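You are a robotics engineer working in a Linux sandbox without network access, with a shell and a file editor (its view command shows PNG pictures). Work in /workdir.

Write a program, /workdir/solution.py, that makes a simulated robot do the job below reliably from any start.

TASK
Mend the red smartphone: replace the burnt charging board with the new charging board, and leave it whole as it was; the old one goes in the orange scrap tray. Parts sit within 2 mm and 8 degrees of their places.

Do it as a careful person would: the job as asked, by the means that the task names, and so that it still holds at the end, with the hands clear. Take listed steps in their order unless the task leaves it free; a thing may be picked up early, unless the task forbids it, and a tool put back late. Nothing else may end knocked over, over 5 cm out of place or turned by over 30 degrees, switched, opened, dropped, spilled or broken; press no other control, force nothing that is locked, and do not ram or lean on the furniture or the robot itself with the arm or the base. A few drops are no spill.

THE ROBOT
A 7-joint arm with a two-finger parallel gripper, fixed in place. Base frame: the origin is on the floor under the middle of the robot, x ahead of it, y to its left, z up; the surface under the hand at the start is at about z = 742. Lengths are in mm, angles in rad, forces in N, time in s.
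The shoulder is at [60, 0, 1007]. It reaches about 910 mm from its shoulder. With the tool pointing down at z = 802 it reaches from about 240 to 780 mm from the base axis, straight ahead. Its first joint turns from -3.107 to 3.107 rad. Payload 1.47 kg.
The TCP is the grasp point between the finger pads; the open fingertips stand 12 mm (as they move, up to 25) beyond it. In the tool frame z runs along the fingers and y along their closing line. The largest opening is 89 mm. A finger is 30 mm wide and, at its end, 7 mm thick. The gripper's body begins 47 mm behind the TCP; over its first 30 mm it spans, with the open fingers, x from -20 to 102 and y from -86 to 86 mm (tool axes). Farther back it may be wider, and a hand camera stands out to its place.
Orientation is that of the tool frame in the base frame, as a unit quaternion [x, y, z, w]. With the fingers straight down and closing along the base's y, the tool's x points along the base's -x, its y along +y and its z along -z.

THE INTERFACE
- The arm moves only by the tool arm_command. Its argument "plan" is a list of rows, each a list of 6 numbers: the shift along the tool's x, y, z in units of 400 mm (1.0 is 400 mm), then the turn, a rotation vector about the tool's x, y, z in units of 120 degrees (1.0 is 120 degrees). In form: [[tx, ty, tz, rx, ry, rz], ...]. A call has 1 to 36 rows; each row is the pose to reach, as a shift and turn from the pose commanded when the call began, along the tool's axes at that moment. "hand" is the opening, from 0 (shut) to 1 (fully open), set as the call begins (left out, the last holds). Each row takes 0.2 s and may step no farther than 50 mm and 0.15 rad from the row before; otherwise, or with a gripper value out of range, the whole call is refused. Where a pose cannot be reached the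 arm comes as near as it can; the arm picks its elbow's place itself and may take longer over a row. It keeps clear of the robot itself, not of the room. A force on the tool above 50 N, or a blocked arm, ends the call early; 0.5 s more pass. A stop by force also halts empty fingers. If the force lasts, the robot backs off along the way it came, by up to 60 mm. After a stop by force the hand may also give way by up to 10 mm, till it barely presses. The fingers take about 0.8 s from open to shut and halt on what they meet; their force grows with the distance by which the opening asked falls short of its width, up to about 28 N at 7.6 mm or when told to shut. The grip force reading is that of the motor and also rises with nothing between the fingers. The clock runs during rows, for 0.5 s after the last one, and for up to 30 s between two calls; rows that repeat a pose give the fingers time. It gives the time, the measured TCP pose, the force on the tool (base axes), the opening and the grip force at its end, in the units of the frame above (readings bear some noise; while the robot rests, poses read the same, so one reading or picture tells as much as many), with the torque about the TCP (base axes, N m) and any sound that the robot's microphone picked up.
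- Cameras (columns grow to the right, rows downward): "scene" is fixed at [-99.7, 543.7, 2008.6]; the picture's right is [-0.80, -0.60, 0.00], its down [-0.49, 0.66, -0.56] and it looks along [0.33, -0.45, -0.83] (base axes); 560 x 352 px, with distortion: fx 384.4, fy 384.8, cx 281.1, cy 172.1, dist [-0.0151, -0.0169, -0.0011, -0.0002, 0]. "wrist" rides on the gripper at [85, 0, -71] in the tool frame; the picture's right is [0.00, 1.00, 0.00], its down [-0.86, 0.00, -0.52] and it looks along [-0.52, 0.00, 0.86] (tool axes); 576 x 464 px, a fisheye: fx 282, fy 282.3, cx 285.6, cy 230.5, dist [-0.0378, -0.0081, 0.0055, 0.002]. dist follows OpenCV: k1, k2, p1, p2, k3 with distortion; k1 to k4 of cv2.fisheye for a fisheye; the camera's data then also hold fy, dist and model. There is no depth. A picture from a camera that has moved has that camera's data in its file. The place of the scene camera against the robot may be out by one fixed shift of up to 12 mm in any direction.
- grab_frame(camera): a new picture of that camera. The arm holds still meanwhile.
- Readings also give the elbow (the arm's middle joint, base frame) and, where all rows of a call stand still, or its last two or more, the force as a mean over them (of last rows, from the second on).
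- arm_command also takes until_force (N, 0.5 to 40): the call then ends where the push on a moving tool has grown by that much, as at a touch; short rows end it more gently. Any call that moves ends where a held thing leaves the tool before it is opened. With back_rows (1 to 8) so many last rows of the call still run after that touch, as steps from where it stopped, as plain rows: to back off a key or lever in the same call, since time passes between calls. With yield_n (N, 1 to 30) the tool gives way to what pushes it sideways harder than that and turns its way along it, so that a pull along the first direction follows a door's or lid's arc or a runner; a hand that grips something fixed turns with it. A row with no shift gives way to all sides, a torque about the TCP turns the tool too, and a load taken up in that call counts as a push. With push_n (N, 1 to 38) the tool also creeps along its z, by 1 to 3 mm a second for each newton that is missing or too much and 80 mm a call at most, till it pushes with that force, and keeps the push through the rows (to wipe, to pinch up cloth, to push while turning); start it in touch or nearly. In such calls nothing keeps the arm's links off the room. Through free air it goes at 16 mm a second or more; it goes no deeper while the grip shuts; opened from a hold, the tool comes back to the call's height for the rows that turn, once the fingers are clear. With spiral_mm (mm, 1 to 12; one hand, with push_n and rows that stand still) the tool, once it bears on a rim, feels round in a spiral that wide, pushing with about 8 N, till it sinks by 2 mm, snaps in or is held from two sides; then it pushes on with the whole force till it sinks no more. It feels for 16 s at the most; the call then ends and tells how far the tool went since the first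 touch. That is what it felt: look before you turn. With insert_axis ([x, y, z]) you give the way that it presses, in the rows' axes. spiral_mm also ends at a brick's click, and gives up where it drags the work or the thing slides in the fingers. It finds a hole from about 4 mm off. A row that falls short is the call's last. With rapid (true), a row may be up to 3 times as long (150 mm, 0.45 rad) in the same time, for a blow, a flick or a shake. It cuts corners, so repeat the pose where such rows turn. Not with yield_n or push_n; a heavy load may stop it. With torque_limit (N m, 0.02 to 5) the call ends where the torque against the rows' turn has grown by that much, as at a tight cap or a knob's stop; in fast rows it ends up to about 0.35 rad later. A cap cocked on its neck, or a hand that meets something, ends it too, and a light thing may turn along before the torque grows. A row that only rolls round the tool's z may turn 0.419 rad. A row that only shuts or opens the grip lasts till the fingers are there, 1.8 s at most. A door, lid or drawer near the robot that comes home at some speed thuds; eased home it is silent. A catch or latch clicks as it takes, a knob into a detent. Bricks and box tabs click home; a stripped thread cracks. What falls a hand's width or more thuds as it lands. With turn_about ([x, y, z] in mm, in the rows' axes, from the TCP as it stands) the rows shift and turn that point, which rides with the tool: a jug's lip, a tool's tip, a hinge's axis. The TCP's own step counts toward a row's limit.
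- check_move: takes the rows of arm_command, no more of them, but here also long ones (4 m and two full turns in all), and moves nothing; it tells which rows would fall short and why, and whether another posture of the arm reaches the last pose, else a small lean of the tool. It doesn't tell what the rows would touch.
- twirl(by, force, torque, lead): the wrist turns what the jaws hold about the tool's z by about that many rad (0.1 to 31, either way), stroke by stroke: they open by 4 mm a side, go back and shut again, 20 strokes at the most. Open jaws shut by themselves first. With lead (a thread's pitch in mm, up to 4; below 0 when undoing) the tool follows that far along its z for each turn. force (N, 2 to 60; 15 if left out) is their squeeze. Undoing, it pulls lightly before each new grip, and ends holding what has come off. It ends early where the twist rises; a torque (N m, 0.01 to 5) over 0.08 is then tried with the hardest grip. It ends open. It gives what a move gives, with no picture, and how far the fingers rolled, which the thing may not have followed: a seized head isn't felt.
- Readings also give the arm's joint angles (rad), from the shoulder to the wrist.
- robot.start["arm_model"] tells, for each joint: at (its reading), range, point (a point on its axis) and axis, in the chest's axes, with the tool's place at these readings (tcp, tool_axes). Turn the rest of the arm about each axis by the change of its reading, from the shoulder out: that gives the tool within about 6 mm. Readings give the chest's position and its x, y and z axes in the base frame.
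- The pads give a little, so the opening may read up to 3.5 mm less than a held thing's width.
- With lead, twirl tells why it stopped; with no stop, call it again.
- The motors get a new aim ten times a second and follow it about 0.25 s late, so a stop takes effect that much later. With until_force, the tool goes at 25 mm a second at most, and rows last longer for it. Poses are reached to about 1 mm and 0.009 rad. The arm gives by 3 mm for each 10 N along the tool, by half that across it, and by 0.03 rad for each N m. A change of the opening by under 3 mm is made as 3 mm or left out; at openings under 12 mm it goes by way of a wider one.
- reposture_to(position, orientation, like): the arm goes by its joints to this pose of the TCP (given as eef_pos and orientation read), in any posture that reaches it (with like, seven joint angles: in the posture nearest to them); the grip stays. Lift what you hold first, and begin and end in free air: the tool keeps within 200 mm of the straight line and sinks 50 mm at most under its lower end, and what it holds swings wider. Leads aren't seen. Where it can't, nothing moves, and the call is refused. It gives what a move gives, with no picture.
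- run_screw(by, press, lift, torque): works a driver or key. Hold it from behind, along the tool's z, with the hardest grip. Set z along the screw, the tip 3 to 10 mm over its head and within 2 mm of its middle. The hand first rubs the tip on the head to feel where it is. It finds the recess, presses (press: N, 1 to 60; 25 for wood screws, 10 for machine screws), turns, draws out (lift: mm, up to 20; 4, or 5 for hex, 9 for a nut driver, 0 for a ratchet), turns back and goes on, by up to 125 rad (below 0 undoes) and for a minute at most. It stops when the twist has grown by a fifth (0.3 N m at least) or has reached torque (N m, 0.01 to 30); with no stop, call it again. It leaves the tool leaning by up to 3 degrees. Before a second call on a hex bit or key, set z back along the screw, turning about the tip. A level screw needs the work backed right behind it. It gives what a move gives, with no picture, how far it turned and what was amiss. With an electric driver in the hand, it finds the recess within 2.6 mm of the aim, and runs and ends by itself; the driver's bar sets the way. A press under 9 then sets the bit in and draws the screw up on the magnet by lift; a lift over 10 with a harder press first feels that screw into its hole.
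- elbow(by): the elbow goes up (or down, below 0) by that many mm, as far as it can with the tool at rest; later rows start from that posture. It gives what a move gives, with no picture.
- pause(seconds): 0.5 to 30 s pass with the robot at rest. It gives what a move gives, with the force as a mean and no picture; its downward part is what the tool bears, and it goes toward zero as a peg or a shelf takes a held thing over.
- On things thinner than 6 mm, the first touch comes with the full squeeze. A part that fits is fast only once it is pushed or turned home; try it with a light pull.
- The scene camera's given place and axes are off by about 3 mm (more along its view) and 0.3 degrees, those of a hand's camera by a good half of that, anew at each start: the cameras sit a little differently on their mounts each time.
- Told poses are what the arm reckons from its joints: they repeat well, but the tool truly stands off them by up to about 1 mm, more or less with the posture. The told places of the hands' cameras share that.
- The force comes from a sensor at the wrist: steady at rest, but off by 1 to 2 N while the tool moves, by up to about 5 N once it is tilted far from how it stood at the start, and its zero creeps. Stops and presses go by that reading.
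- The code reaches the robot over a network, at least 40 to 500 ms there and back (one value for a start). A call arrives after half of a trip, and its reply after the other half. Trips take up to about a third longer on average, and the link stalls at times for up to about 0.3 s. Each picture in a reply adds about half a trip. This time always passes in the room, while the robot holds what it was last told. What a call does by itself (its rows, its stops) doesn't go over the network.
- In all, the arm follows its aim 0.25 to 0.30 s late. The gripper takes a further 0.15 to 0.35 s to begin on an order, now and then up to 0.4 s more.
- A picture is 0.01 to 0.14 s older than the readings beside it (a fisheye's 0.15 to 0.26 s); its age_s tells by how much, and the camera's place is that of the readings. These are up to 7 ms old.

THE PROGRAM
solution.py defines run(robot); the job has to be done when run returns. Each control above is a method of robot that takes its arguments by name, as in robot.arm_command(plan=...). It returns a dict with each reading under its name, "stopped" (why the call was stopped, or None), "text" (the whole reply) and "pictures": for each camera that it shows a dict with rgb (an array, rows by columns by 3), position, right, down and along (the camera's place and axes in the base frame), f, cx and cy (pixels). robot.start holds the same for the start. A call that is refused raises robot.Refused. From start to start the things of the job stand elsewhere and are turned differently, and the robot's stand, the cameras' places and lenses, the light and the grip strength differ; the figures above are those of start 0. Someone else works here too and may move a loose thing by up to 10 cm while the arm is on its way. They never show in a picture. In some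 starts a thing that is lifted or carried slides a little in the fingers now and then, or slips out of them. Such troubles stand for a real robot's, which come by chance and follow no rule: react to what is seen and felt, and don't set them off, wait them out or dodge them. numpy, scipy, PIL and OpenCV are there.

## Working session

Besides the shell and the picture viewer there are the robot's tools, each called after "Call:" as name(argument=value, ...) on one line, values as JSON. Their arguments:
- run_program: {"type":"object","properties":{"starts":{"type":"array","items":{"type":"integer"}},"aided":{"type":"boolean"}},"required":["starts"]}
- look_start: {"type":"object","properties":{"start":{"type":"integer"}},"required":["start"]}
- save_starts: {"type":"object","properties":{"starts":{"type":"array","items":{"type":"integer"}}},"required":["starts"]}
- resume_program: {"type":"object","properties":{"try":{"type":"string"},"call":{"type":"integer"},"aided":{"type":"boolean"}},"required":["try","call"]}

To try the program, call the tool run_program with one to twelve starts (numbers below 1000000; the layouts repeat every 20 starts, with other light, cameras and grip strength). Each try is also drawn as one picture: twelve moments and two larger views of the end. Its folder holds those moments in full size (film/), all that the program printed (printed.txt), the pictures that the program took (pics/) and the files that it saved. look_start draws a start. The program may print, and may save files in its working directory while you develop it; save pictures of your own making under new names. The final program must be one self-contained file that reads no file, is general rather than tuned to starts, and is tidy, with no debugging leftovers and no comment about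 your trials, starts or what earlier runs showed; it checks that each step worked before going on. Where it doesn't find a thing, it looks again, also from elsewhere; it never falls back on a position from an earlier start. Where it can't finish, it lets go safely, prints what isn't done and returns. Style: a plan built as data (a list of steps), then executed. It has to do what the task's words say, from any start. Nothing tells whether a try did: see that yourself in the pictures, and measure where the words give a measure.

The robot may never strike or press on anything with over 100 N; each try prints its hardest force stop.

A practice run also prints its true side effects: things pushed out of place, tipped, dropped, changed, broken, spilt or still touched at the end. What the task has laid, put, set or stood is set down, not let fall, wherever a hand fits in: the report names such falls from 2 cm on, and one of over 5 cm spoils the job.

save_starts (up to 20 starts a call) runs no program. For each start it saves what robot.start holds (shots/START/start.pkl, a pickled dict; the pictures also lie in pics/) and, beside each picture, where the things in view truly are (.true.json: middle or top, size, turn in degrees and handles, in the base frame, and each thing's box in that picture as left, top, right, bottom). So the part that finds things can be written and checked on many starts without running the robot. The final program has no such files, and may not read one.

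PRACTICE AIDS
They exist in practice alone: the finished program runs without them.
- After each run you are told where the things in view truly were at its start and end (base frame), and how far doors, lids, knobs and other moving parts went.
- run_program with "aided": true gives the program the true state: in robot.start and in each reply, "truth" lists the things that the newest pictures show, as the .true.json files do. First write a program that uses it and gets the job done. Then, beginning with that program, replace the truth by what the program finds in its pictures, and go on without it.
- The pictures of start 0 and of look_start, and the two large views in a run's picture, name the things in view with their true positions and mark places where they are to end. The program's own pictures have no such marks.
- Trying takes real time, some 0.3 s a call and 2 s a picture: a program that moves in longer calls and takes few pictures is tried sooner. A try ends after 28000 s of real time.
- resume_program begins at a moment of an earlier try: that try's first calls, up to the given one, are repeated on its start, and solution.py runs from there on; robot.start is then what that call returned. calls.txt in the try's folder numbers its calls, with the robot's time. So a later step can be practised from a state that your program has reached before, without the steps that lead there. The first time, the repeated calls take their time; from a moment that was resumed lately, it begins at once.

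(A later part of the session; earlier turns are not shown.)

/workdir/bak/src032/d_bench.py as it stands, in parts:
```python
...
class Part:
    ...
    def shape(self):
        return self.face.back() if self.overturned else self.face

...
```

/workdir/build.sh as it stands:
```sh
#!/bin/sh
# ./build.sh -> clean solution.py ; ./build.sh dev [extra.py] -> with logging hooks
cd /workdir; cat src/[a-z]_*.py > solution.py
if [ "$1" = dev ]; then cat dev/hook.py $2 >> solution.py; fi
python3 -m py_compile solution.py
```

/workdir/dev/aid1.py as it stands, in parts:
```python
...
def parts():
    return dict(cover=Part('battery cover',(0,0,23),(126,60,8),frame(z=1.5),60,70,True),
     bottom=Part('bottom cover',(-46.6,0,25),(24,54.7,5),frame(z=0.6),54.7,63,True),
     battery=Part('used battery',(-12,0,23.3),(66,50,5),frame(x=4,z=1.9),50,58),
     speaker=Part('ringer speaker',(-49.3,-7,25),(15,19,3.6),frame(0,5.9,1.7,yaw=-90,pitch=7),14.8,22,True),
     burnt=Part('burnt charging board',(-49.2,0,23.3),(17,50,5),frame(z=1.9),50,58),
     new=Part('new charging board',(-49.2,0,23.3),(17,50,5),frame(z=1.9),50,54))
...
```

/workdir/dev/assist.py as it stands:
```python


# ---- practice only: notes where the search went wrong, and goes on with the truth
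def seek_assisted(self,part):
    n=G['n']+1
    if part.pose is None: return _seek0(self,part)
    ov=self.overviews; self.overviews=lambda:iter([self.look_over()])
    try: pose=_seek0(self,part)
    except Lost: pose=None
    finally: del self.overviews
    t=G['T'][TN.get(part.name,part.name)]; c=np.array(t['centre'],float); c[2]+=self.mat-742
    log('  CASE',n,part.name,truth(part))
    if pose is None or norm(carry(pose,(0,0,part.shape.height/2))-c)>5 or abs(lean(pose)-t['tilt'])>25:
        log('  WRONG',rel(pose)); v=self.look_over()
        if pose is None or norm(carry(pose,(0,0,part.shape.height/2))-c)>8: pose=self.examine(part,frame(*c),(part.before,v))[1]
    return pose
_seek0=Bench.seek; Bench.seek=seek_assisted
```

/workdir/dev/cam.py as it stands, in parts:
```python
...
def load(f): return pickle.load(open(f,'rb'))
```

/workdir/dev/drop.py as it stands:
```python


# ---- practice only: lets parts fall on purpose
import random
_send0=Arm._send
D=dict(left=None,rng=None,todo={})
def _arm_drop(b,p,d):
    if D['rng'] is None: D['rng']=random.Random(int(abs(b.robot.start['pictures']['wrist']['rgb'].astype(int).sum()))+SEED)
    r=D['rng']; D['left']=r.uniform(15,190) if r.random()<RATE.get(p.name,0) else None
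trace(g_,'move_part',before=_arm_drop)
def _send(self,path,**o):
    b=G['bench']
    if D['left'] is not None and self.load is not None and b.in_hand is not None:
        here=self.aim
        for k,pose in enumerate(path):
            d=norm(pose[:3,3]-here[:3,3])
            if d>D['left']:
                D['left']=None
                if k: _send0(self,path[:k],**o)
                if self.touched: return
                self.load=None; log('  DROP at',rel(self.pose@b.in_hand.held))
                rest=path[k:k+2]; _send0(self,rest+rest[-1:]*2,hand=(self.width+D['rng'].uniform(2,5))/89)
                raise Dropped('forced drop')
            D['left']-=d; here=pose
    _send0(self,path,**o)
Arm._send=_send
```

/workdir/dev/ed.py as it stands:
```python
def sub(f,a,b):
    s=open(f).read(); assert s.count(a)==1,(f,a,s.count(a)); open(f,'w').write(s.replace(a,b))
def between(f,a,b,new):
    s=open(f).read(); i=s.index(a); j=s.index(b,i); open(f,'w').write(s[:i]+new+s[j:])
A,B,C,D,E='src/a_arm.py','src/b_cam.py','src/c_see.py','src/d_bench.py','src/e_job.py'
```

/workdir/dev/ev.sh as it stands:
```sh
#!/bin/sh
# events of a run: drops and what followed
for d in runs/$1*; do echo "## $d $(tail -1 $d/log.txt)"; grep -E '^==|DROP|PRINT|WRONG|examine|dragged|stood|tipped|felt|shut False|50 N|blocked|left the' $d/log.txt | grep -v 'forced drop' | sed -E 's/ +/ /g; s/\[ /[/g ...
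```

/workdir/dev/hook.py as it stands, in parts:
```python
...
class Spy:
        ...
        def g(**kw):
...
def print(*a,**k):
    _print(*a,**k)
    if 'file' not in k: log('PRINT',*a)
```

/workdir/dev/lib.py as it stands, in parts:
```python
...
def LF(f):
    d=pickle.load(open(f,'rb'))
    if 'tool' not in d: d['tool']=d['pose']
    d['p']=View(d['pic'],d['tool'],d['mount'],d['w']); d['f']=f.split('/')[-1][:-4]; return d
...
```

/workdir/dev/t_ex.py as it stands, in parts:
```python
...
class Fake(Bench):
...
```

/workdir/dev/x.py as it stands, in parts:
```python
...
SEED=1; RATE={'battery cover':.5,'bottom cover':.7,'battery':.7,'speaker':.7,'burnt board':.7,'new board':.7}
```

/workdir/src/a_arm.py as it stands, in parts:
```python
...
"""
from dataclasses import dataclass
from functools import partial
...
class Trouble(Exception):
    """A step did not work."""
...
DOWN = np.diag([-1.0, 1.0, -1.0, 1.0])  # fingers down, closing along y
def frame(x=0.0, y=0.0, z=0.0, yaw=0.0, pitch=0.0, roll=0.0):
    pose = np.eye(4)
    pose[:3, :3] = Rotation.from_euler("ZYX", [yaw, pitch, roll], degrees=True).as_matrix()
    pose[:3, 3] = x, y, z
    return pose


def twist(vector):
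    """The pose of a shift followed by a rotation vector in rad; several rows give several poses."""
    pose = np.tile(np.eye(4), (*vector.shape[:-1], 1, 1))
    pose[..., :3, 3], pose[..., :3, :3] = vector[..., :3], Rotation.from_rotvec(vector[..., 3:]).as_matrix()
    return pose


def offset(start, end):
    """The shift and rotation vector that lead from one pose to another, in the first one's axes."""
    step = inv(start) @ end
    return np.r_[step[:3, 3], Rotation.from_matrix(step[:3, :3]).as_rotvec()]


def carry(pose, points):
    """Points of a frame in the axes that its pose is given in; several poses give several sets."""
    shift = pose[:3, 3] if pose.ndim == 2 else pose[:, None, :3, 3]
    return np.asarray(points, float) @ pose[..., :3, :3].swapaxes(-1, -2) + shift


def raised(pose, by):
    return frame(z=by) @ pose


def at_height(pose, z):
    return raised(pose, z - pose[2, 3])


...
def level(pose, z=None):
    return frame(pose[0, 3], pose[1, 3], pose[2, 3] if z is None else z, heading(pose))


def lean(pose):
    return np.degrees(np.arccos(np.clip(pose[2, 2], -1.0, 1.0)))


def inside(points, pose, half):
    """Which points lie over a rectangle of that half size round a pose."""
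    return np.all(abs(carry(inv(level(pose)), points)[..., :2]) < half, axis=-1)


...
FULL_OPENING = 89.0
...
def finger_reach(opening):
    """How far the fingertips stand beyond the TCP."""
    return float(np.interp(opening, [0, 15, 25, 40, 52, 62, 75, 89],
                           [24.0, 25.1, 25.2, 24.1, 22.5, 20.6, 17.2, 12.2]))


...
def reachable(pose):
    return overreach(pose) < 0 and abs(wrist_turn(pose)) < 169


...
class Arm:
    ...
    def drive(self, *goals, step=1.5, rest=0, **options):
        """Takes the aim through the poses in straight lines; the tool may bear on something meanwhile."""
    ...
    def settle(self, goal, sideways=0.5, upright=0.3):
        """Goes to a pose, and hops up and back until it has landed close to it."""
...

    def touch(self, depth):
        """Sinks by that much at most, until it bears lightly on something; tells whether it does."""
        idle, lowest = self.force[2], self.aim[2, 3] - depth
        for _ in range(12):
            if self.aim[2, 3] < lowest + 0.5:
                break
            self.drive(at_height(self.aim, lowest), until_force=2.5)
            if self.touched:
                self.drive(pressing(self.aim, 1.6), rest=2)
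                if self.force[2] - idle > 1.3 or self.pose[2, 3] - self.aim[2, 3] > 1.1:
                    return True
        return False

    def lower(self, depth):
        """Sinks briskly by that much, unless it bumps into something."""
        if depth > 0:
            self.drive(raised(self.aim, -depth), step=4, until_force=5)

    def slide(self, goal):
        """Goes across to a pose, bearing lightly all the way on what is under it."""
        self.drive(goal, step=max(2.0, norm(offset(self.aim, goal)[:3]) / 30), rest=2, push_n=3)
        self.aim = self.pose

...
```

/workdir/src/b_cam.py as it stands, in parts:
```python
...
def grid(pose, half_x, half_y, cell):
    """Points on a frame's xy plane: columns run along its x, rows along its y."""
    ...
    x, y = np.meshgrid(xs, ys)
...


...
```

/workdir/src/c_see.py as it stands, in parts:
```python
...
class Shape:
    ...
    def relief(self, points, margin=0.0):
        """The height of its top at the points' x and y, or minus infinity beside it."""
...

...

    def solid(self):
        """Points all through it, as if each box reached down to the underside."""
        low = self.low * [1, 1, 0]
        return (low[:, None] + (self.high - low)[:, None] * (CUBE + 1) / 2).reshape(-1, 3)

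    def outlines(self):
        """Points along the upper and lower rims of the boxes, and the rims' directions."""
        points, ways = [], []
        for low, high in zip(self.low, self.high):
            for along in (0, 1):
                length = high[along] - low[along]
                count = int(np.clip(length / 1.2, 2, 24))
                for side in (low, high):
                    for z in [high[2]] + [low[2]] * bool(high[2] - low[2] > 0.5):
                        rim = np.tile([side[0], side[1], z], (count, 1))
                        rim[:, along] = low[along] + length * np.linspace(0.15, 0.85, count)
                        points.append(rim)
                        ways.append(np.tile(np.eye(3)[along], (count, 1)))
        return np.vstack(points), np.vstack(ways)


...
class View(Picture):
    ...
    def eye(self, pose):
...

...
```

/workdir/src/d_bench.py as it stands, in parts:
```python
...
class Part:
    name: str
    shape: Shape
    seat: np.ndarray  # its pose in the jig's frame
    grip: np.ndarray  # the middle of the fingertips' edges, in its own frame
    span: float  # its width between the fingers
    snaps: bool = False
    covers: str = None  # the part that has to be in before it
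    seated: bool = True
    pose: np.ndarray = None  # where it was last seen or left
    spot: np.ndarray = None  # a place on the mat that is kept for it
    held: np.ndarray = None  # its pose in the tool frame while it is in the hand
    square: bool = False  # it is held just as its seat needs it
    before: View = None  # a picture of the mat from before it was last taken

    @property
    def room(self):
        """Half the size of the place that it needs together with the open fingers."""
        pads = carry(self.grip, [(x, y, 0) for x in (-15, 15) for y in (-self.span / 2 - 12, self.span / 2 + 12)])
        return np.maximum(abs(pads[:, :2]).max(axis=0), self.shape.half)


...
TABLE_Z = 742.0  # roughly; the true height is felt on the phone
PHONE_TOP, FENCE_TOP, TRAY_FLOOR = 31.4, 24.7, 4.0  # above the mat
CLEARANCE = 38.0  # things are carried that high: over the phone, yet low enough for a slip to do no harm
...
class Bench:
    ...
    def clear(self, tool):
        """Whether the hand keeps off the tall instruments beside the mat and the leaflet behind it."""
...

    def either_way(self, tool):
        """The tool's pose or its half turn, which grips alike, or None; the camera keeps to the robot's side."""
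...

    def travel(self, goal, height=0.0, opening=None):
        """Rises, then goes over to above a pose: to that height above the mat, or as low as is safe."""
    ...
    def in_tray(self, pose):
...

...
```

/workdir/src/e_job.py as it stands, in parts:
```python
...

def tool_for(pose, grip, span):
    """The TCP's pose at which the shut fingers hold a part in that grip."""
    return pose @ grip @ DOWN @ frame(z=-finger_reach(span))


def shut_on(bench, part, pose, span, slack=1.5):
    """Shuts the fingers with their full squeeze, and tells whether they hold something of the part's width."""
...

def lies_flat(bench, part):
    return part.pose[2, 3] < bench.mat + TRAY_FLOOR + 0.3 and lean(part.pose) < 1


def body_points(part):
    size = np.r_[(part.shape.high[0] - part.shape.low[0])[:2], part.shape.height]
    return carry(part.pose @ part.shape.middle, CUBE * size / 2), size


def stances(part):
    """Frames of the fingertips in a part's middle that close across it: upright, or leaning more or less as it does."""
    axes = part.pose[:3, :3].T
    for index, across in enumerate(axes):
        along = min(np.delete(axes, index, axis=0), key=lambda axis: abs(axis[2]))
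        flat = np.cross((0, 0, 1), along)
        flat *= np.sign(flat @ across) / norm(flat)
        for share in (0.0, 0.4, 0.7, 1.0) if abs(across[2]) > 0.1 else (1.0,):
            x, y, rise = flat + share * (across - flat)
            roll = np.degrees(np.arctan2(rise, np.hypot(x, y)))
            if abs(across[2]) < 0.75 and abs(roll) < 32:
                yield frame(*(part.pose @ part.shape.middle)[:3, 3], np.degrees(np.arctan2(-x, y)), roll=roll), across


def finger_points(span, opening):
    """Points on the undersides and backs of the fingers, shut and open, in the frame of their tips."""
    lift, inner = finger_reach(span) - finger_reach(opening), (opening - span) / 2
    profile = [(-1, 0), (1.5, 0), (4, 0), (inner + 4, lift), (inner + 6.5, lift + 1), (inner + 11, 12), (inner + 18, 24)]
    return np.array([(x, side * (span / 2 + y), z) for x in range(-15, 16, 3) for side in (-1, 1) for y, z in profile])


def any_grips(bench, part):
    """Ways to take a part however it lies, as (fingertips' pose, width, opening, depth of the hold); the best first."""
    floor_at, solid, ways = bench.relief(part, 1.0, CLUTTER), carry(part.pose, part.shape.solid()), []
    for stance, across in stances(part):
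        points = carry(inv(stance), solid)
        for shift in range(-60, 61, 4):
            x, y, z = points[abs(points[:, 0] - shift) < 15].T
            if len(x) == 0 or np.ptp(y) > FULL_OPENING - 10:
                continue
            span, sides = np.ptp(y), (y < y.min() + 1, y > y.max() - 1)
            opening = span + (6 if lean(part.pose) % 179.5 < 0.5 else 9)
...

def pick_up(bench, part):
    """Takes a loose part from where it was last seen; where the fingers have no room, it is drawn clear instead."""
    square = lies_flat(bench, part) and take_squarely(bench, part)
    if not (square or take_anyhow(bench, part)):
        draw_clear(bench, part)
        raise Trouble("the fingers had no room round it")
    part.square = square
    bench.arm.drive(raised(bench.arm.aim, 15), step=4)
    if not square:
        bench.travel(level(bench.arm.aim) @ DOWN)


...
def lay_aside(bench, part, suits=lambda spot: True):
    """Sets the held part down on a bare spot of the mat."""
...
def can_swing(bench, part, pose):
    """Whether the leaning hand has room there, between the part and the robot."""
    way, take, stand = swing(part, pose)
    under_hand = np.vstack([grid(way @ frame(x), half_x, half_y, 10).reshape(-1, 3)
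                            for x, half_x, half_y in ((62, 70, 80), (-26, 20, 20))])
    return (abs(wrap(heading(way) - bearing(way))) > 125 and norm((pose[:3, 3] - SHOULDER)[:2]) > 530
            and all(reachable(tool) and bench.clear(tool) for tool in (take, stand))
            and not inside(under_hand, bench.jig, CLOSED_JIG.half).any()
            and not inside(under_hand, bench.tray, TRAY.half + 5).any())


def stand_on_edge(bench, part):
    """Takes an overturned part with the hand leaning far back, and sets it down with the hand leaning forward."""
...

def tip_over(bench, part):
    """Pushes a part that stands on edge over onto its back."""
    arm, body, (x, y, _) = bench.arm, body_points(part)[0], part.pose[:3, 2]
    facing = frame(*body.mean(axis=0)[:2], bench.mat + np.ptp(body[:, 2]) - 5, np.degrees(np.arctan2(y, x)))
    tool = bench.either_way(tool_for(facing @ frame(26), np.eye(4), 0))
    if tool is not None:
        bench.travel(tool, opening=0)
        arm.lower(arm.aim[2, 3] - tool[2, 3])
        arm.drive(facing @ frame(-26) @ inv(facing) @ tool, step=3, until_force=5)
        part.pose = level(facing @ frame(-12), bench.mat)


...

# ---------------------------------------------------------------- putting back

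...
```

```bash
cd /workdir && python3 - <<'E'
exec(open('dev/ed.py').read())
between(C,'    def solid(self):','    def outlines','''    def hull(self):
        """Points all over the tops of its boxes, and under them in its underside."""
        points = [(x, y, z) for low, high in zip(self.low, self.high) for z in (0, high[2])
                  for x, y in product(*(np.linspace(a, b, int((b - a) / 2.5) + 2) for a, b in zip(low[:2], high[:2])))]
        return np.array(points)

''')
between(E,'def lies_flat(bench, part):','def pick_up','''def lies_flat(bench, part):
    return part.pose[2, 3] < bench.mat + TRAY_FLOOR + 0.3 and lean(part.pose) < 1


def stances(part):
    """Frames in a part's middle for fingers that close across it, upright or leaning as it does, and their misfits."""
    axes, middle = part.pose[:3, :3].T, (part.pose @ part.shape.middle)[:3, 3]
    for index, across in enumerate(axes):
        along = min(np.delete(axes, index, axis=0), key=lambda axis: abs(axis[2]))
        flat = np.cross((0, 0, 1), along)
        flat *= np.copysign(1 / norm(flat), flat @ across)
        for share in (0.0, 0.4, 0.7, 1.0) if abs(across[2]) > 0.1 else (1.0,):
            x, y, rise = flat + share * (across - flat)
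            stance = frame(*middle, np.degrees(np.arctan2(-x, y)), roll=np.degrees(np.arctan2(rise, np.hypot(x, y))))
            if abs(across[2]) < 0.75 and lean(stance) < 32:
                yield stance, norm(stance[:3, 1] - across)


def finger_points(span, opening):
    """Points under and behind the fingers on their way from an opening to a span, in the frame of their tips."""
    gap, lift = (opening - span) / 2, finger_reach(span) - finger_reach(opening)
    profile = [(-1, 0), (1.5, 0), (4, 0), (gap + 4, lift), (gap + 6.5, lift + 1), (gap + 11, 12), (gap + 18, 24)]
    return np.array([(x, side * (span / 2 + y), z) for x in range(-15, 16, 3) for side in (-1, 1) for y, z in profile])


def any_grips(bench, part):
    """The ways in which the fingers can take a part as it lies among the other things."""
    floor_at, hull = bench.relief(part, 1.0, CLUTTER), carry(part.pose, part.shape.hull())
    for (stance, misfit), shift in product(stances(part), range(-60, 61, 4)):
        points = carry(inv(stance), hull)
        x, y, z = points[abs(points[:, 0] - shift) < 15].T
        if len(x) == 0 or np.ptp(y) > FULL_OPENING - 10:
            continue
        span = np.ptp(y)
        opening = span + (6 if lean(part.pose) % 179.5 < 0.5 else 9)
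        # From the top of its lower flank the fingers go down as far as they are free, but hardly below the part.
        top = min(z[y < y.min() + 1].max(), z[y > y.max() - 1].max())
        depths = np.arange(0, top - z.min() + 1, 0.4)
        tips = stance @ frame(shift, y.min() + span / 2, top) @ twist(np.outer(depths, [0, 0, -1, 0, 0, 0]))
        fingers = carry(tips, finger_points(span, opening))
        last = np.cumprod(np.all(fingers[..., 2] > floor_at(fingers) - 0.3, axis=1)).sum() - 1
        tool = bench.either_way(tool_for(tips[last], np.eye(4), span)) if 0.4 * last > LEAST_HOLD else None
        if tool is not None:
            merit = (min(depths[last], 4.4) + 0.12 * min(np.ptp(x), 16) - 0.02 * (abs(shift) + lean(stance))
                     - 2 * misfit - 0.5 * (abs(span - part.span) > 1))
            yield Grip(tool, span, opening, depths[last], merit)


def feel_down(bench, part, tool, opening, beyond):
    """Advances the fingers to a pose at a part, or a little beyond it; tells whether they touched something."""
    arm = bench.arm
    back = finger_reach(opening) + 5 - carry(inv(tool) @ part.pose, part.shape.corners)[:, 2].min()
    start = tool @ frame(z=-back)
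    bench.travel(start, start[2, 3] - bench.mat + 35, opening=opening)
    arm.lower(arm.aim[2, 3] - start[2, 3])
    return arm.touched or arm.touch(back + beyond, along_fingers=True)


def take_squarely(bench, part):
    """Takes a part that lies flat in the grip that its seat needs; tells whether the fingers had room."""
    arm, tool = bench.arm, bench.either_way(tool_for(part.pose, part.grip, part.span))
    if tool is None:
        return False
    feel_down(bench, part, tool, part.span + 5, part.grip[2, 3] + 3)
    rise = arm.lowest - part.pose[2, 3]
    if rise > 1.2:
        return False
    arm.settle(raised(tool, rise))
    if not shut_on(bench, part, raised(part.pose, rise), part.span):
        raise Trouble("the fingers missed it")
    return True


def take_anyhow(bench, part):
    """Tries the best grips that have not failed yet, until the fingers get deep enough; tells whether they did."""
    arm, grips = bench.arm, list(any_grips(bench, part))

    def promise(grip):
        return grip.merit - sum(max(0.0, 3 - norm(offset(tool, grip.tool)[:3]) / 8)
                                for tool in part.tried if abs(tool[:3, 1] @ grip.tool[:3, 1]) > 0.8)

    for _ in range(4):
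        grip = max(grips, key=promise, default=None)
        if grip is None or promise(grip) < 1:
            break
        part.tried.append(grip.tool)
        if feel_down(bench, part, grip.tool, grip.opening, 0):
            arm.drive(raised(arm.pose, 0.7 * (finger_reach(grip.span) - finger_reach(grip.opening)) + 0.2))
        if grip.depth + offset(grip.tool, arm.pose)[2] > LEAST_HOLD:
            if not shut_on(bench, part, part.pose, grip.span, 5.0):
                raise Trouble("the fingers missed it")
            return True
    return False


def draw_clear(bench, part):
    """Slides a part a little way into the open, under the tips of the shut fingers."""
    arm, floor_at = bench.arm, bench.relief(part, 1.0, CLUTTER)
    hull, middle = carry(part.pose, part.shape.hull()), frame(*(part.pose @ part.shape.middle)[:3, 3])
    around = grid(level(part.pose), *(part.shape.half + 8), 3)
    shift = min((22 * np.array([np.cos(turn), np.sin(turn), 0]) for turn in np.arange(16) * np.pi / 8),
                key=lambda shift: sum(floor_at(around + share * shift).sum() for share in (0.3, 0.6, 1.0)))
    if bench.in_tray(middle):
        shift = offset(middle, bench.tray)[:3] * [1, 1, 0]
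    for turn in (0, 45, -45, 90):
        # Only the trailing end of the fingertips bears on the part, so that they keep off what it lies against.
        tips = middle @ frame(yaw=np.degrees(np.arctan2(shift[1], shift[0])) + turn)
        tips = tips @ frame(11 + 0.15 * part.shape.half.min())
        top = hull[inside(hull, tips, (16, 8)), 2].max()
        tool = bench.either_way(tool_for(at_height(tips, top), np.eye(4), 0))
        if tool is not None and feel_down(bench, part, tool, 0, 5) and arm.lowest < top + 4:
            arm.slide(frame(*shift) @ arm.aim)
            part.pose = frame(*shift) @ part.pose
            return


''')
sub(E,'''def tool_for(pose, grip, span):''','''LEAST_HOLD = 2.3  # the rounded fingertips squeeze out what they overlap by less than this


@dataclass
class Grip:
    tool: np.ndarray
    span: float
    opening: float  # of the fingers on their way down
    depth: float  # by which the fingers overlap the part
    merit: float


def tool_for(pose, grip, span):''')
sub(E,'''    part.square = square
''','''    part.square, part.tried = square, []
''')
sub(E,'''    arm, body, (x, y, _) = bench.arm, body_points(part)[0], part.pose[:3, 2]
''','''    arm, body, (x, y, _) = bench.arm, carry(part.pose, part.shape.corners), part.pose[:3, 2]
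''')
sub(D,'''    before: View = None''','''    tried: list = field(default_factory=list)  # poses of the tool that have failed to take it
    before: View = None''')
sub(D,'PHONE_TOP, FENCE_TOP, TRAY_FLOOR = 31.4, 24.7, 4.0  # above the mat','PHONE_TOP, TRAY_FLOOR, CLUTTER = 31.4, 4.0, 7.5  # above the mat')
sub(A,'from dataclasses import dataclass','from dataclasses import dataclass, field')
sub(A,'''    def touch(self, depth):
        """Sinks by that much at most, until it bears lightly on something; tells whether it does."""
        idle, lowest = self.force[2], self.aim[2, 3] - depth
        for _ in range(12):
            if self.aim[2, 3] < lowest + 0.5:
                break
            self.drive(at_height(self.aim, lowest), until_force=2.5)
''','''    def touch(self, depth, along_fingers=False):
        """Sinks by that much at most, until it bears lightly on something; tells whether it does."""
        idle, goal = self.force[2], self.aim @ frame(z=depth) if along_fingers else raised(self.aim, -depth)
        for _ in range(12):
            if self.aim[2, 3] < goal[2, 3] + 0.5:
                break
            self.drive(goal, until_force=2.5)
''')
E
grep -n "FENCE_TOP\|body_points" src/*.py; cd dev; time python3 t_ex.py; cat > t_grip.py <<'E'
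exec(open('t_ex.py').read().split("if __name__")[0])
for bad,t,pose,k in pickle.load(open('/tmp/ex.pkl','rb')):
    b=Fake(LF(k['close'][1])); p=b.parts[k['name']]; p.pose=pose; t0=time.time(); g=sorted(any_grips(b,p),key=lambda g:-g.merit)
    if lies_flat(b,p) and g and g[0].merit>5.5: continue
    print(t.split(' e[')[0],k['c'][:2].astype(int),len(g),*[f"m{x.merit:.1f} d{x.depth:.1f} w{x.span:.0f} roll{lean(x.tool@DOWN):.0f} at{norm(offset(pose,x.tool@frame(z=22))[:2]):.0f}" for x in g[:1]])
E
python3 t_grip.py
```

```text
BAD 6 4123/51 burnt board z5 t174->180 e[-1  0  2] yaw0 trust1.20
BAD 9 4123/79 speaker z25 t180->180 e[ 0 -1  0] yaw0 trust1.37
BAD 10 4123/85 speaker z32 t126->180 e[ 3  4 -7] yaw0 trust1.40
BAD 11 4123/89 speaker z25 t180->180 e[0 0 0] yaw-179 trust1.31
BAD 12 4123/92 speaker z28 t166->180 e[ 0 -1 -3] yaw1 trust1.30
BAD 13 4123/113 speaker z27 t172->180 e[ 0  0 -2] yaw-0 trust1.33
BAD 22 4138/76 speaker z27 t3->0 e[0 0 0] yaw0 trust1.07
BAD 23 4138/81 speaker z27 t3->0 e[0 0 0] yaw0 trust0.79
BAD 24 4138/92 speaker z29 t171->180 e[ 0  0 -2] yaw-3 trust1.06
BAD 25 4138/98 speaker z28 t172->180 e[ 1  0 -1] yaw177 trust1.02
56 bad 10
0 4120/11 new board z2 t0->0 [-116 -145] 0
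2 4120/43 new board z2 t0->0 [-83 -76] 7 m5.3 d5.2 w50 roll0 at12
4 4123/11 new board z2 t0->0 [  74 -118] 1 m4.3 d5.2 w50 roll0 at20
5 4123/35 bottom cover z28 t5->6 [-46  -7] 33 m6.2 d6.8 w55 roll4 at0
6 4123/51 burnt board z5 t174->180 [-37 -88] 17 m6.3 d5.2 w50 roll0 at0
7 4123/56 burnt board z6 t180->180 [-107 -123] 28 m6.3 d5.2 w50 roll0 at0
8 4123/68 new board z7 t16->18 [  0 -54] 31 m5.9 d5.6 w50 roll6 at8
9 4123/79 speaker z25 t180->180 [-23   5] 4 m4.0 d3.6 w19 roll0 at12
10 4123/85 speaker z32 t126->180 [-26   0] 8 m4.1 d3.2 w19 roll0 at8
11 4123/89 speaker z25 t180->180 [-27   6] 3 m3.4 d3.6 w19 roll0 at16
12 4123/92 speaker z28 t166->180 [-27   6] 5 m3.6 d3.2 w19 roll0 at12
13 4123/113 speaker z27 t172->180 [-26   9] 6 m3.3 d2.4 w19 roll0 at8
14 4137/11 new board z2 t0->0 [  41 -154] 2 m4.1 d5.2 w17 roll0 at32
15 4137/18 battery cover z19 t31->28 [-78  24] 48 m5.8 d6.4 w60 roll28 at0
16 4138/11 new board z2 t0->0 [  60 -139] 1 m4.3 d5.2 w50 roll0 at20
17 4138/20 battery cover z19 t31->32 [-79  15] 53 m5.7 d5.2 w60 roll32 at0
22 4138/76 speaker z27 t3->0 [-43  -4] 0
23 4138/81 speaker z27 t3->0 [-48  -6] 0
24 4138/92 speaker z29 t171->180 [-43   3] 0
25 4138/98 speaker z28 t172->180 [-46  -1] 0
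26 4138/104 speaker z2 t180->180 [-49  79] 23 m5.5 d3.6 w15 roll0 at0
27 4138/108 speaker z2 t180->180 [ 118 -122] 11 m5.5 d3.6 w15 roll0 at0
28 4138/113 speaker z9 t90->91 [ 142 -122] 7 m4.8 d11.6 w15 roll1 at1
29 4138/119 speaker z9 t90->89 [ 116 -122] 7 m4.9 d18.8 w15 roll1 at6
30 4138/134 speaker z9 t90->90 [-39  72] 20 m5.7 d19.2 w4 roll0 at7
33 549/11 new board z3 t0->0 [ -21 -177] 3 m4.1 d5.2 w17 roll0 at32
34 550/11 new board z1 t0->0 [  71 -119] 4 m4.3 d5.2 w50 roll0 at20
35 550/57 burnt board z5 t0->0 [-126 -141] 0
36 551/11 new board z2 t0->0 [  -2 -111] 4 m4.3 d5.2 w50 roll0 at20
39 552/11 new board z3 t0->0 [ -19 -109] 3 m4.1 d5.2 w17 roll0 at32
41 554/11 new board z2 t0->0 [  -2 -161] 0
44 556/11 new board z2 t0->0 [ -52 -129] 4 m5.5 d5.2 w17 roll0 at16
47 557/11 new board z1 t0->0 [  40 -154] 2 m3.5 d5.2 w17 roll0 at36
49 559/11 new board z8 t13->14 [  16 -149] 13 m5.7 d6.4 w17 roll5 at0
51 559/58 battery z7 t8->11 [ 42 -67] 27 m5.9 d4.4 w50 roll11 at8
55 559/77 battery z2 t0->0 [ 21 -77] 5 m5.4 d4.4 w58 roll0 at20
real	5m10.914s
user	9m58.471s
sys	0m11.218s
```

```bash
cd /workdir && python3 - <<'E'
exec(open('dev/ed.py').read())
sub(E,'''            if abs(across[2]) < 0.75 and lean(stance) < 32:
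                yield stance, norm(stance[:3, 1] - across)
''','''            if abs(across[2]) < 0.75 and lean(stance) < 32:
                for pitch in (0, -10, 10):
                    yield stance @ frame(pitch=pitch), 2 * norm(stance[:3, 1] - across) + 0.1 * abs(pitch)
''')
sub(E,'''def any_grips(bench, part):
    """The ways in which the fingers can take a part as it lies among the other things."""
    floor_at, hull = bench.relief(part, 1.0, CLUTTER), carry(part.pose, part.shape.hull())
''','''def any_grips(bench, part, clutter):
    """The ways in which the fingers can take a part as it lies among the other things."""
    floor_at, hull = bench.relief(part, 1.0, clutter), carry(part.pose, part.shape.hull())
''')
sub(E,'range(-60, 61, 4)','range(-60, 61, 3)')
sub(E,'''                     - 2 * misfit - 0.5 * (abs(span - part.span) > 1))''','''                     - misfit - 0.5 * (abs(span - part.span) > 1) - 2.5 * (clutter == 0))''')
sub(E,'''    arm, grips = bench.arm, list(any_grips(bench, part))
''','''    arm, grips = bench.arm, [*any_grips(bench, part, CLUTTER), *any_grips(bench, part, 0)]
''')
sub(E,'''key=lambda shift: sum(floor_at(around + share * shift).sum() for share in (0.3, 0.6, 1.0)))''',
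'''key=lambda shift: abs(floor_at(around + np.outer([0.3, 0.6, 1], shift)[:, None]) - hull[:, 2].min()).sum())''')
sub(E,'''*(part.shape.half + 8), 3)''','''*(part.shape.half + 8), 3).reshape(-1, 3)''')
between(E,'def tip_over(bench, part):','# ---------------------------------------------------------------- putting back','''def pusher(bench, facing):
    """The hand's pose with the shut fingers ahead of a frame, for pushing back along its x; or None."""
    tools = (bench.either_way(tool_for(facing @ frame(ahead, yaw=turn), np.eye(4), 0)) for ahead, turn in ((24, 0), (16, 90)))
    return next((tool for tool in tools if tool is not None), None)


def tip_over(bench, part):
    """Pushes a part that stands on edge over onto its back."""
    arm, corners, (x, y, _) = bench.arm, carry(part.pose, part.shape.corners), part.pose[:3, 2]
    facing = frame(*corners.mean(axis=0)[:2], bench.mat + np.ptp(corners[:, 2]) - 5, np.degrees(np.arctan2(y, x)))
    tool = pusher(bench, facing)
    if tool is not None:
        bench.travel(tool, opening=0)
        arm.lower(arm.aim[2, 3] - tool[2, 3])
        arm.drive(facing @ frame(-26) @ inv(facing) @ tool, step=3, until_force=5)
        part.pose = level(facing @ frame(-12), bench.mat)


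def turn_over(bench, part):
    """Lays the held part in the open and brings its face up; it has to be taken anew after that."""
    overturned = lean(bench.arm.aim @ part.held) > 135
    lay_aside(bench, part, lambda spot: not overturned or can_swing(bench, part, spot))
    if lean(part.pose) > 135 and can_swing(bench, part, level(part.pose, bench.mat)):
        stand_on_edge(bench, part)
    if 45 < lean(part.pose) < 135:
        tip_over(bench, part)
    raise Trouble("it lay the wrong way up")


''')
sub(E,'''            and all(reachable(tool) and bench.clear(tool) for tool in (take, stand))
''','''            and all(reachable(tool) and bench.clear(tool) for tool in (take, stand))
            and pusher(bench, way @ frame(-25, 0, 10, 180)) is not None
''')
E
cd dev; sed -i 's/any_grips(b,p)/[*any_grips(b,p,CLUTTER),*any_grips(b,p,0)]/; s/for x in g\[:1\]\])/for x in g[:1]],round(time.time()-t0,1))/; s/g\[0\].merit>5.5/g[0].merit>3.9/' t_grip.py; python3 t_grip.py; cat t_spot.py
```

```text
0 4120/11 new board z2 t0->0 [-116 -145] 103 m3.8 d5.2 w50 roll0 at0 0.4
5 4123/35 bottom cover z28 t5->6 [-46  -7] 252 m6.2 d6.8 w55 roll4 at0 0.5
6 4123/51 burnt board z5 t174->180 [-37 -88] 144 m6.3 d5.2 w50 roll0 at0 0.5
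7 4123/56 burnt board z6 t180->180 [-107 -123] 202 m6.3 d5.2 w50 roll0 at0 0.5
8 4123/68 new board z7 t16->18 [  0 -54] 162 m6.1 d5.2 w50 roll6 at6 0.9
9 4123/79 speaker z25 t180->180 [-23   5] 42 m4.4 d3.6 w19 roll0 at9 0.4
10 4123/85 speaker z32 t126->180 [-26   0] 64 m4.0 d3.2 w19 roll0 at9 0.4
11 4123/89 speaker z25 t180->180 [-27   6] 28 m3.7 d3.6 w19 roll0 at15 0.3
12 4123/92 speaker z28 t166->180 [-27   6] 38 m3.6 d3.2 w19 roll0 at12 0.4
13 4123/113 speaker z27 t172->180 [-26   9] 36 m3.2 d2.4 w19 roll0 at9 0.4
15 4137/18 battery cover z19 t31->28 [-78  24] 394 m5.8 d6.4 w60 roll28 at0 0.7
17 4138/20 battery cover z19 t31->32 [-79  15] 442 m5.7 d5.2 w60 roll32 at0 1.1
22 4138/76 speaker z27 t3->0 [-43  -4] 16 m3.7 d3.6 w15 roll10 at12 0.4
23 4138/81 speaker z27 t3->0 [-48  -6] 14 m3.7 d3.6 w15 roll10 at12 0.4
24 4138/92 speaker z29 t171->180 [-43   3] 10 m3.8 d3.2 w15 roll10 at5 0.4
25 4138/98 speaker z28 t172->180 [-46  -1] 4 m2.9 d2.8 w15 roll10 at11 0.4
26 4138/104 speaker z2 t180->180 [-49  79] 124 m5.5 d3.6 w15 roll0 at0 0.4
27 4138/108 speaker z2 t180->180 [ 118 -122] 64 m5.5 d3.6 w15 roll0 at0 0.3
28 4138/113 speaker z9 t90->91 [ 142 -122] 55 m4.8 d11.6 w15 roll1 at1 0.4
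29 4138/119 speaker z9 t90->89 [ 116 -122] 50 m4.9 d18.8 w15 roll1 at6 0.5
30 4138/134 speaker z9 t90->90 [-39  72] 160 m5.7 d19.2 w4 roll0 at7 0.5
35 550/57 burnt board z5 t0->0 [-126 -141] 0 0.4
49 559/11 new board z8 t13->14 [  16 -149] 242 m5.7 d6.4 w17 roll5 at0 0.6
51 559/58 battery z7 t8->11 [ 42 -67] 231 m5.9 d4.4 w50 roll11 at5 1.0
exec(open('lib.py').read())
from multiprocessing import Pool
class FB(Bench):
    def __init__(s): s.parts=phone_parts()
class FA: pass
def one(run):
    fs=sorted(glob.glob(run+'/*.pkl')); d=LF([f for f in fs if 'find_tray' in f][0]); d2=LF([f for f in fs if int(f.split('/')[-1][:3])>int(d['f'][:3])][0]) if len(fs)>int(d['f'][:3]) else d
    b=FB(); b.jig=d['jig']; b.tray=d2['tray']; b.cells=grid(b.jig,*MAP_HALF,MAP_CELL); n=b.cells.shape[:2]
    b.free=np.unpackbits(d['free'])[:n[0]*n[1]].reshape(n).astype(bool); b.bare=b.free.copy(); b.arm=FA()
    b.note_free_mat(d['p'])
    if b.tray is None: b.tray=b.jig@frame(-138,57,0,-80)
    for k,v in d['P'].items(): b.parts[k].pose,_,b.parts[k].seated=v[:3]
    for p in b.parts.values(): p.pose=b.jig@p.seat if p.seated else p.pose
    out=run[-11:]+' '
    def spot(p,suits):
        tool=raised(tool_for(b.jig,p.grip,p.span),40); b.arm.aim=tool; p.held=inv(tool)@raised(b.jig,40)
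        def ok(s):
            t=resting_pose(b,p,s)@inv(p.held); return reachable(t) and b.clear(t) and suits(s)
        t0=time.time()
        try: s=b.free_spot(p,ok)
        except Trouble: s=None
        p.held=None
        return s,(' NONE' if s is None else ' (%d,%d,%d)'%(*(inv(b.jig)@s)[:2,3],round(heading(s))))+('' if time.time()-t0<2 else '%ds'%(time.time()-t0))
    for k in ['battery cover','bottom cover','battery','speaker']:
        if k=='bottom cover': keep_room_for(b,b.parts['battery'])
        p=b.parts[k]; s,t=spot(p,lambda s:True); out+=t
        if s is not None: p.pose,p.seated=s,False
    out+=' | flip'
    for k in ['new board','speaker']:
        p=b.parts[k]; p.overturned=True; out+=spot(p,lambda s:can_swing(b,p,s))[1]; p.overturned=False
    return out
for o in Pool(4).map(one,sorted(glob.glob('/workdir/runs/02[67]*')+glob.glob('/workdir/runs/025_start14'))): print(o)
```

```bash
cd /workdir; cat > dev/stress.sh <<'E'
#!/bin/sh
# dev/stress.sh SEED [assist] : builds the forced-drop version
cd /workdir; (cat dev/drop.py; [ -n "$2" ] && cat dev/assist.py; echo "SEED=$1; RATE={'battery cover':.5,'bottom cover':.7,'battery':.7,'speaker':.7,'burnt board':.7,'new board':.7}") > dev/x.py; ./build.sh dev dev/x.py
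E
chmod +x dev/stress.sh; dev/stress.sh 1 a
```

```text
(no output)
```

Call:
run_program(starts=[123,137,138,139], aided=true)

```text
start 123: the program ran to its end; ended at 742 s after 437 calls; force stops 0; side effects: none; picture: runs/036_start123/film.png
truly, at the start (base frame, mm): new charging board middle [594.0, 182.0, 744.0], turned -122.0 degrees; battery cover middle [520.0, 300.0, 769.0], turned -90.0 degrees; orange scrap tray top [415.0, 182.0, 746.0], turned -90.0 degrees; scrap tray middle [415.0, 182.0, 752.0], turned -90.0 degrees
truly, at the end (base frame, mm): battery cover middle [520.0, 300.0, 769.0], turned -90.0 degrees; burnt charging board middle [415.0, 181.0, 748.0], turned -91.0 degrees; orange scrap tray top [415.0, 182.0, 746.0], turned -90.0 degrees; scrap tray middle [415.0, 182.0, 752.0], turned -90.0 degrees; black plug middle [446.0, 44.0, 748.0], turned 0.0 degrees; yellow plug middle [398.0, 44.0, 748.0], turned 0.0 degrees; white plug middle [494.0, 42.0, 746.0], turned 0.0 degrees; red plug middle [350.0, 44.0, 748.0], turned 0.0 degrees; leaflet middle [828.0, 334.0, 873.0], turned -82.0 degrees
The bottom cover: forced drop.
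The bottom cover: the fingers missed it.
The battery: forced drop.
The battery: forced drop.
The battery: it has to be taken anew.
The bottom cover: forced drop.
The battery cover: forced drop.
The battery cover: it has to be taken anew.
The phone is whole again with the new charging board, and the burnt one lies in the scrap tray.

start 137: the program ran to its end; ended at 1074 s after 524 calls; force stops 0; side effects: none; picture: runs/036_start137/film.png
truly, at the start (base frame, mm): new charging board middle [561.0, 146.0, 744.0], turned -99.0 degrees; battery cover middle [520.0, 300.0, 769.0], turned -90.0 degrees; orange scrap tray top [419.0, 191.0, 746.0], turned -80.0 degrees; black plug middle [446.0, 44.0, 748.0], turned 0.0 degrees; yellow plug middle [398.0, 44.0, 748.0], turned 0.0 degrees; white plug middle [494.0, 42.0, 746.0], turned 0.0 degrees; red plug middle [350.0, 44.0, 748.0], turned 0.0 degrees; scrap tray middle [419.0, 191.0, 752.0], turned -80.0 degrees
truly, at the end (base frame, mm): battery cover middle [520.0, 300.0, 769.0], turned -90.0 degrees; burnt charging board middle [423.0, 190.0, 748.0], turned -81.0 degrees; orange scrap tray top [424.0, 191.0, 746.0], turned -81.0 degrees; scrap tray middle [424.0, 191.0, 752.0], turned -81.0 degrees; black plug middle [446.0, 44.0, 748.0], turned 0.0 degrees; yellow plug middle [398.0, 44.0, 748.0], turned 0.0 degrees; white plug middle [494.0, 42.0, 746.0], turned 0.0 degrees; red plug middle [350.0, 44.0, 748.0], turned 0.0 degrees; leaflet middle [831.0, 307.0, 873.0], turned -99.0 degrees
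The battery: forced drop.
The speaker: forced drop.
The speaker: it lay the wrong way up.
The new board: forced drop.
The new board: it has to be taken anew.
The bottom cover: forced drop.
The bottom cover: it has to be taken anew.
The battery cover: forced drop.
The battery cover: it has to be taken anew.
The phone is whole again with the new charging board, and the burnt one lies in the scrap tray.

start 138: the program ran to its end; ended at 946 s after 524 calls; force stops 0; side effects: none; picture: runs/036_start138/film.png
truly, at the start (base frame, mm): new charging board middle [530.0, 311.0, 744.0], turned -113.0 degrees; battery cover middle [470.0, 450.0, 769.0], turned -90.0 degrees; orange scrap tray top [365.0, 332.0, 746.0], turned -90.0 degrees; scrap tray middle [365.0, 332.0, 752.0], turned -90.0 degrees; red plug middle [300.0, 194.0, 748.0], turned 0.0 degrees; yellow plug middle [348.0, 194.0, 748.0], turned 0.0 degrees; black plug middle [396.0, 194.0, 748.0], turned 0.0 degrees
truly, at the end (base frame, mm): battery cover middle [470.0, 450.0, 769.0], turned -90.0 degrees; burnt charging board middle [382.0, 336.0, 748.0], turned -90.0 degrees; orange scrap tray top [365.0, 332.0, 746.0], turned -90.0 degrees; scrap tray middle [365.0, 332.0, 752.0], turned -90.0 degrees; black plug middle [396.0, 194.0, 748.0], turned 0.0 degrees; yellow plug middle [348.0, 194.0, 748.0], turned 0.0 degrees; white plug middle [444.0, 192.0, 746.0], turned 0.0 degrees; red plug middle [300.0, 194.0, 748.0], turned 0.0 degrees; leaflet middle [728.0, 584.0, 873.0], turned -89.0 degrees
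The battery cover: forced drop.
The bottom cover: forced drop.
The battery: forced drop.
The speaker: it slipped out of the fingers.
The speaker: forced drop.
The burnt board: forced drop.
The new board: forced drop.
The speaker: forced drop.
The speaker: it has to be taken anew.
The bottom cover: forced drop.
The bottom cover: it has to be taken anew.
The battery cover: forced drop.
The battery cover: it has to be taken anew.
The phone is whole again with the new charging board, and the burnt one lies in the scrap tray.

start 139: the program ran to its end; ended at 1379 s after 676 calls; force stops 0; side effects: none; picture: runs/036_start139/film.png
truly, at the start (base frame, mm): new charging board middle [586.0, 201.0, 750.0], turned -122.0 degrees; battery cover middle [570.0, 350.0, 769.0], turned -90.0 degrees; orange scrap tray top [440.0, 401.0, 746.0], turned 64.0 degrees; red plug middle [400.0, 94.0, 748.0], turned 0.0 degrees; yellow plug middle [448.0, 94.0, 748.0], turned 0.0 degrees; black plug middle [496.0, 94.0, 748.0], turned 0.0 degrees; white plug middle [544.0, 92.0, 746.0], turned 0.0 degrees
truly, at the end (base frame, mm): battery cover middle [570.0, 350.0, 769.0], turned -90.0 degrees; burnt charging board middle [438.0, 400.0, 748.0], turned -127.0 degrees; orange scrap tray top [440.0, 401.0, 746.0], turned 64.0 degrees; scrap tray middle [440.0, 401.0, 752.0], turned 64.0 degrees; yellow plug middle [448.0, 94.0, 748.0], turned 0.0 degrees; red plug middle [400.0, 94.0, 748.0], turned 0.0 degrees; black plug middle [496.0, 94.0, 748.0], turned 0.0 degrees; white plug middle [544.0, 92.0, 746.0], turned 0.0 degrees; leaflet middle [848.0, 395.0, 873.0], turned -97.0 degrees
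The battery cover: forced drop.
The bottom cover: forced drop.
The battery: forced drop.
The burnt board: forced drop.
The new board: forced drop.
The new board: the fingers missed it.
The new board: it has to be taken anew.
The new board: it lay the wrong way up.
The new board: it lay the wrong way up.
The battery: forced drop.
The battery: it slipped out of the fingers.
The battery: it slipped out of the fingers.
The battery: it has to be taken anew.
The bottom cover: forced drop.
The bottom cover: it has to be taken anew.
The phone is whole again with the new charging board, and the burnt one lies in the scrap tray.
```

```bash
cd /workdir && dev/ev.sh 036 | cut -c1-220
```

```text
## runs/036_start123 end calls 437 t 742.1 cpu 120

 ex11 84 [58 88 -18] [74 -117 2 -31 0] T [74 -118 2] -32 0
 ex13 85 [58 87 -17] [74 -118 2 -31 0] T [74 -118 2] -32 0
== bottom cover lay_aside DROP
 ex23 139 [120 65 105] [-41 -40 17 -1 29] T [-42 -42 16] 0 32 f64:3 shut False w 47 off [0 0 -4 0 -2 -0] F [-0 -0 4] z 15.33> the fingers missed it.
 ex26 144 [123 68 105] [-40 -44 16 -1 32] T [-41 -44 16] -2 32 f33:-5
== battery lay_aside DROP f55:-23
== battery refit DROP confirm 50 None None T [-13 60 7] 1 11
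 ex53 162 [146 54 131] [-8 59 7 0 12] T [-13 60 7] 1 11 f75:3> anew. f55:-20
== bottom cover refit DROP f59:-14
== battery cover refit DROP
 ex72 147 [123 80 116] [-69 16 24 -23 18] T [-70 17 25] -24 19 f68:-1> anew. f65:-29
== burnt board scrapOK

## runs/036_start137 end calls 524 t 1074.3 cpu 203

 ex11 83 [57 87 -16] [41 -153 2 -9 0] T [41 -154 2] -9 0
== battery lay_aside DROP
 ex24 156 [141 48 118] [-24 57 8 1 13] T [-28 57 7] 2 12 f75:0
== speaker lay_aside DROP
 ex32 172 [146 85 115] [-26 58 1 -85 180] T [-26 59 2] -85 180 f28:1
 ex36 173 [146 89 106] [-37 174 1 -179 180] T [-37 175 2] 0 180 stood tipped> wrongway.
 ex40 156 [128 93 94] [-37 187 1 0 0] T [-37 188 2] 0 0 f19:-4
== new board refit DROP
 ex52 127 [107 66 76] [5 -104 8 -45 23] T [5 -104 8] -45 19 f59:0> anew. f55:-21
== bottom cover refit DROP
 ex71 141 [121 65 113] [-43 -41 16 -1 28] T [-44 -42 16] 0 32 f33:8> anew. f59:-18
== battery cover refit DROP
 ex83 148 [126 73 115] [-47 10 31 -27 11] T [-47 10 31] -28 12 f68:-3> anew. f65:-27
== burnt board scrapOK

## runs/036_start138 end calls 524 t 945.8 cpu 119

 ex11 83 [57 87 -14] [59 -138 2 -22 0] T [60 -139 2] -23 0
 ex13 87 [61 86 -15] [59 -138 2 -23 0] T [60 -139 2] -23 0
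== battery cover lay_aside DROP
 ex20 157 [134 76 137] [-78 28 20 -89 32] T [-78 27 19] -89 31 f69:3
== bottom cover lay_aside DROP
 ex27 133 [114 64 106] [-40 -41 16 5 32] T [-40 -41 17] 5 32 f33:-1
== battery lay_aside DROP f55:-24
== speaker lay_aside ! call 157 ['heard: pop'] left the> it slipped out of the fingers. DROP
== burnt board scrap DROP
 ex46 143 [120 76 108] [-88 -114 6 -0 0] T [-88 -114 6] 0 0
== new board refit DROP f55:-23
== speaker refit DROP> anew. f19:-3
== bottom cover refit DROP f59:-13> anew. f59:-18
== battery cover refit DROP
 ex81 130 [106 80 133] [-72 115 4 18 0] T [-73 116 4] 19 0 f65:-29> anew. f65:-27
== burnt board scrapOK

## runs/036_start139 end calls 676 t 1379.0 cpu 401

 ex11 0 [42 38 -4] [-2 -148 2 -30 0] T [-57 -135 2] -23 0
 ex14 96 [70 88 -15] [-57 -135 2 -23 0] T [-57 -135 2] -23 0
== battery cover lay_aside DROP f65:-29
== bottom cover lay_aside DROP f59:-16
== battery lay_aside DROP
 ex30 183 [157 87 114] [70 -89 2 1 0] T [66 -89 2] 2 0 f55:-22
== burnt board scrap DROP
 ex42 150 [127 78 79] [-130 50 6 -37 180] T [-132 50 6] -37 180
== new board refit DROP
 ex48 104 [107 -8 46] [-88 -56 7 -152 0] T [-82 -59 7] 31 166 WRONG [-88 -56 4 -152 0] f56:2 ! call 231 [] left the shut False w 41 off [0 -0 -0 -0 0 -0] F [-0 -0 2] z 4.5> the fingers misse
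 ex53 115 [118 -7 38] [-92 -48 7 25 0] T [-89 -50 5] 28 174 WRONG [-92 -48 4 25 0] f22:1
 ex59 71 [65 19 36] [-37 -97 2 179 180] T [-37 -97 2] -1 180
 ex61 75 [65 33 37] [-38 -96 2 -0 180] T [-37 -97 2] -1 180
 ex63 77 [73 16 38] [-38 -97 2 -0 180] T [-37 -97 2] -1 180> anew.
 ex66 69 [61 26 34] [-37 -97 2 1 180] T [-37 -97 2] -1 180
 ex68 70 [61 28 36] [-38 -96 2 -0 180] T [-37 -97 2] -1 180 f56:-1
 ex72 72 [67 17 35] [-29 -121 2 -0 180] T [-29 -122 2] 0 180
 ex74 72 [62 30 33] [-29 -121 2 0 180] T [-29 -122 2] 0 180
 ex76 59 [52 23 34] [-30 -121 2 1 180] T [-29 -122 2] 0 180> wrongway.
 ex79 75 [67 24 31] [-29 -122 2 0 180] T [-29 -122 2] 0 180 f56:2
 ex83 71 [65 19 29] [-31 -121 2 0 180] T [-30 -122 2] 0 180
 ex85 77 [69 25 28] [-31 -122 4 -178 172] T [-30 -122 2] 0 180
 ex87 59 [48 37 29] [-30 -121 2 -0 180] T [-30 -122 2] 0 180 stood tipped> wrongway.
 ex91 122 [96 85 67] [-19 -122 2 -178 0] T [-18 -122 2] -178 0 f55:-22
== battery refit DROP
 ex103 162 [140 72 116] [-55 -60 9 -27 11] T [-59 -59 8] -27 9 f59:1 ! call 477 [] left the> it slipped out of the fingers.
 ex108 183 [157 86 135] [-59 -75 2 -5 0] T [-63 -75 2] -5 0 f55:57 f72:1 ! call 503 [] left the> it slipped out of the fingers.
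 ex113 181 [157 79 122] [16 -88 7 17 9] T [13 -89 7] 17 10 f59:-4> anew. f55:-21
== bottom cover refit DROP
 ex126 176 [153 77 127] [-90 -32 5 10 22] T [-89 -33 5] 10 22 f33:0> anew. f59:-20
== burnt board scrap
 ex142 126 [101 83 -5] [-131 50 6 -37 180] T [-132 50 6] -37 180OK
```

```bash
cd /workdir && python3 - <<'E'
exec(open('dev/ed.py').read())
sub(E,'''    lay_aside(bench, part, lambda spot: not overturned or can_swing(bench, part, spot))
''','''    errors = [frame(x, y, 0, x) for x, y in product((-3, 3), repeat=2)] if overturned else []
    lay_aside(bench, part, lambda spot: all(can_swing(bench, part, spot @ error) for error in errors))
''')
E
mkdir -p bak/src036 && cp src/*.py bak/src036/; dev/stress.sh 2
```

```text
(no output)
```

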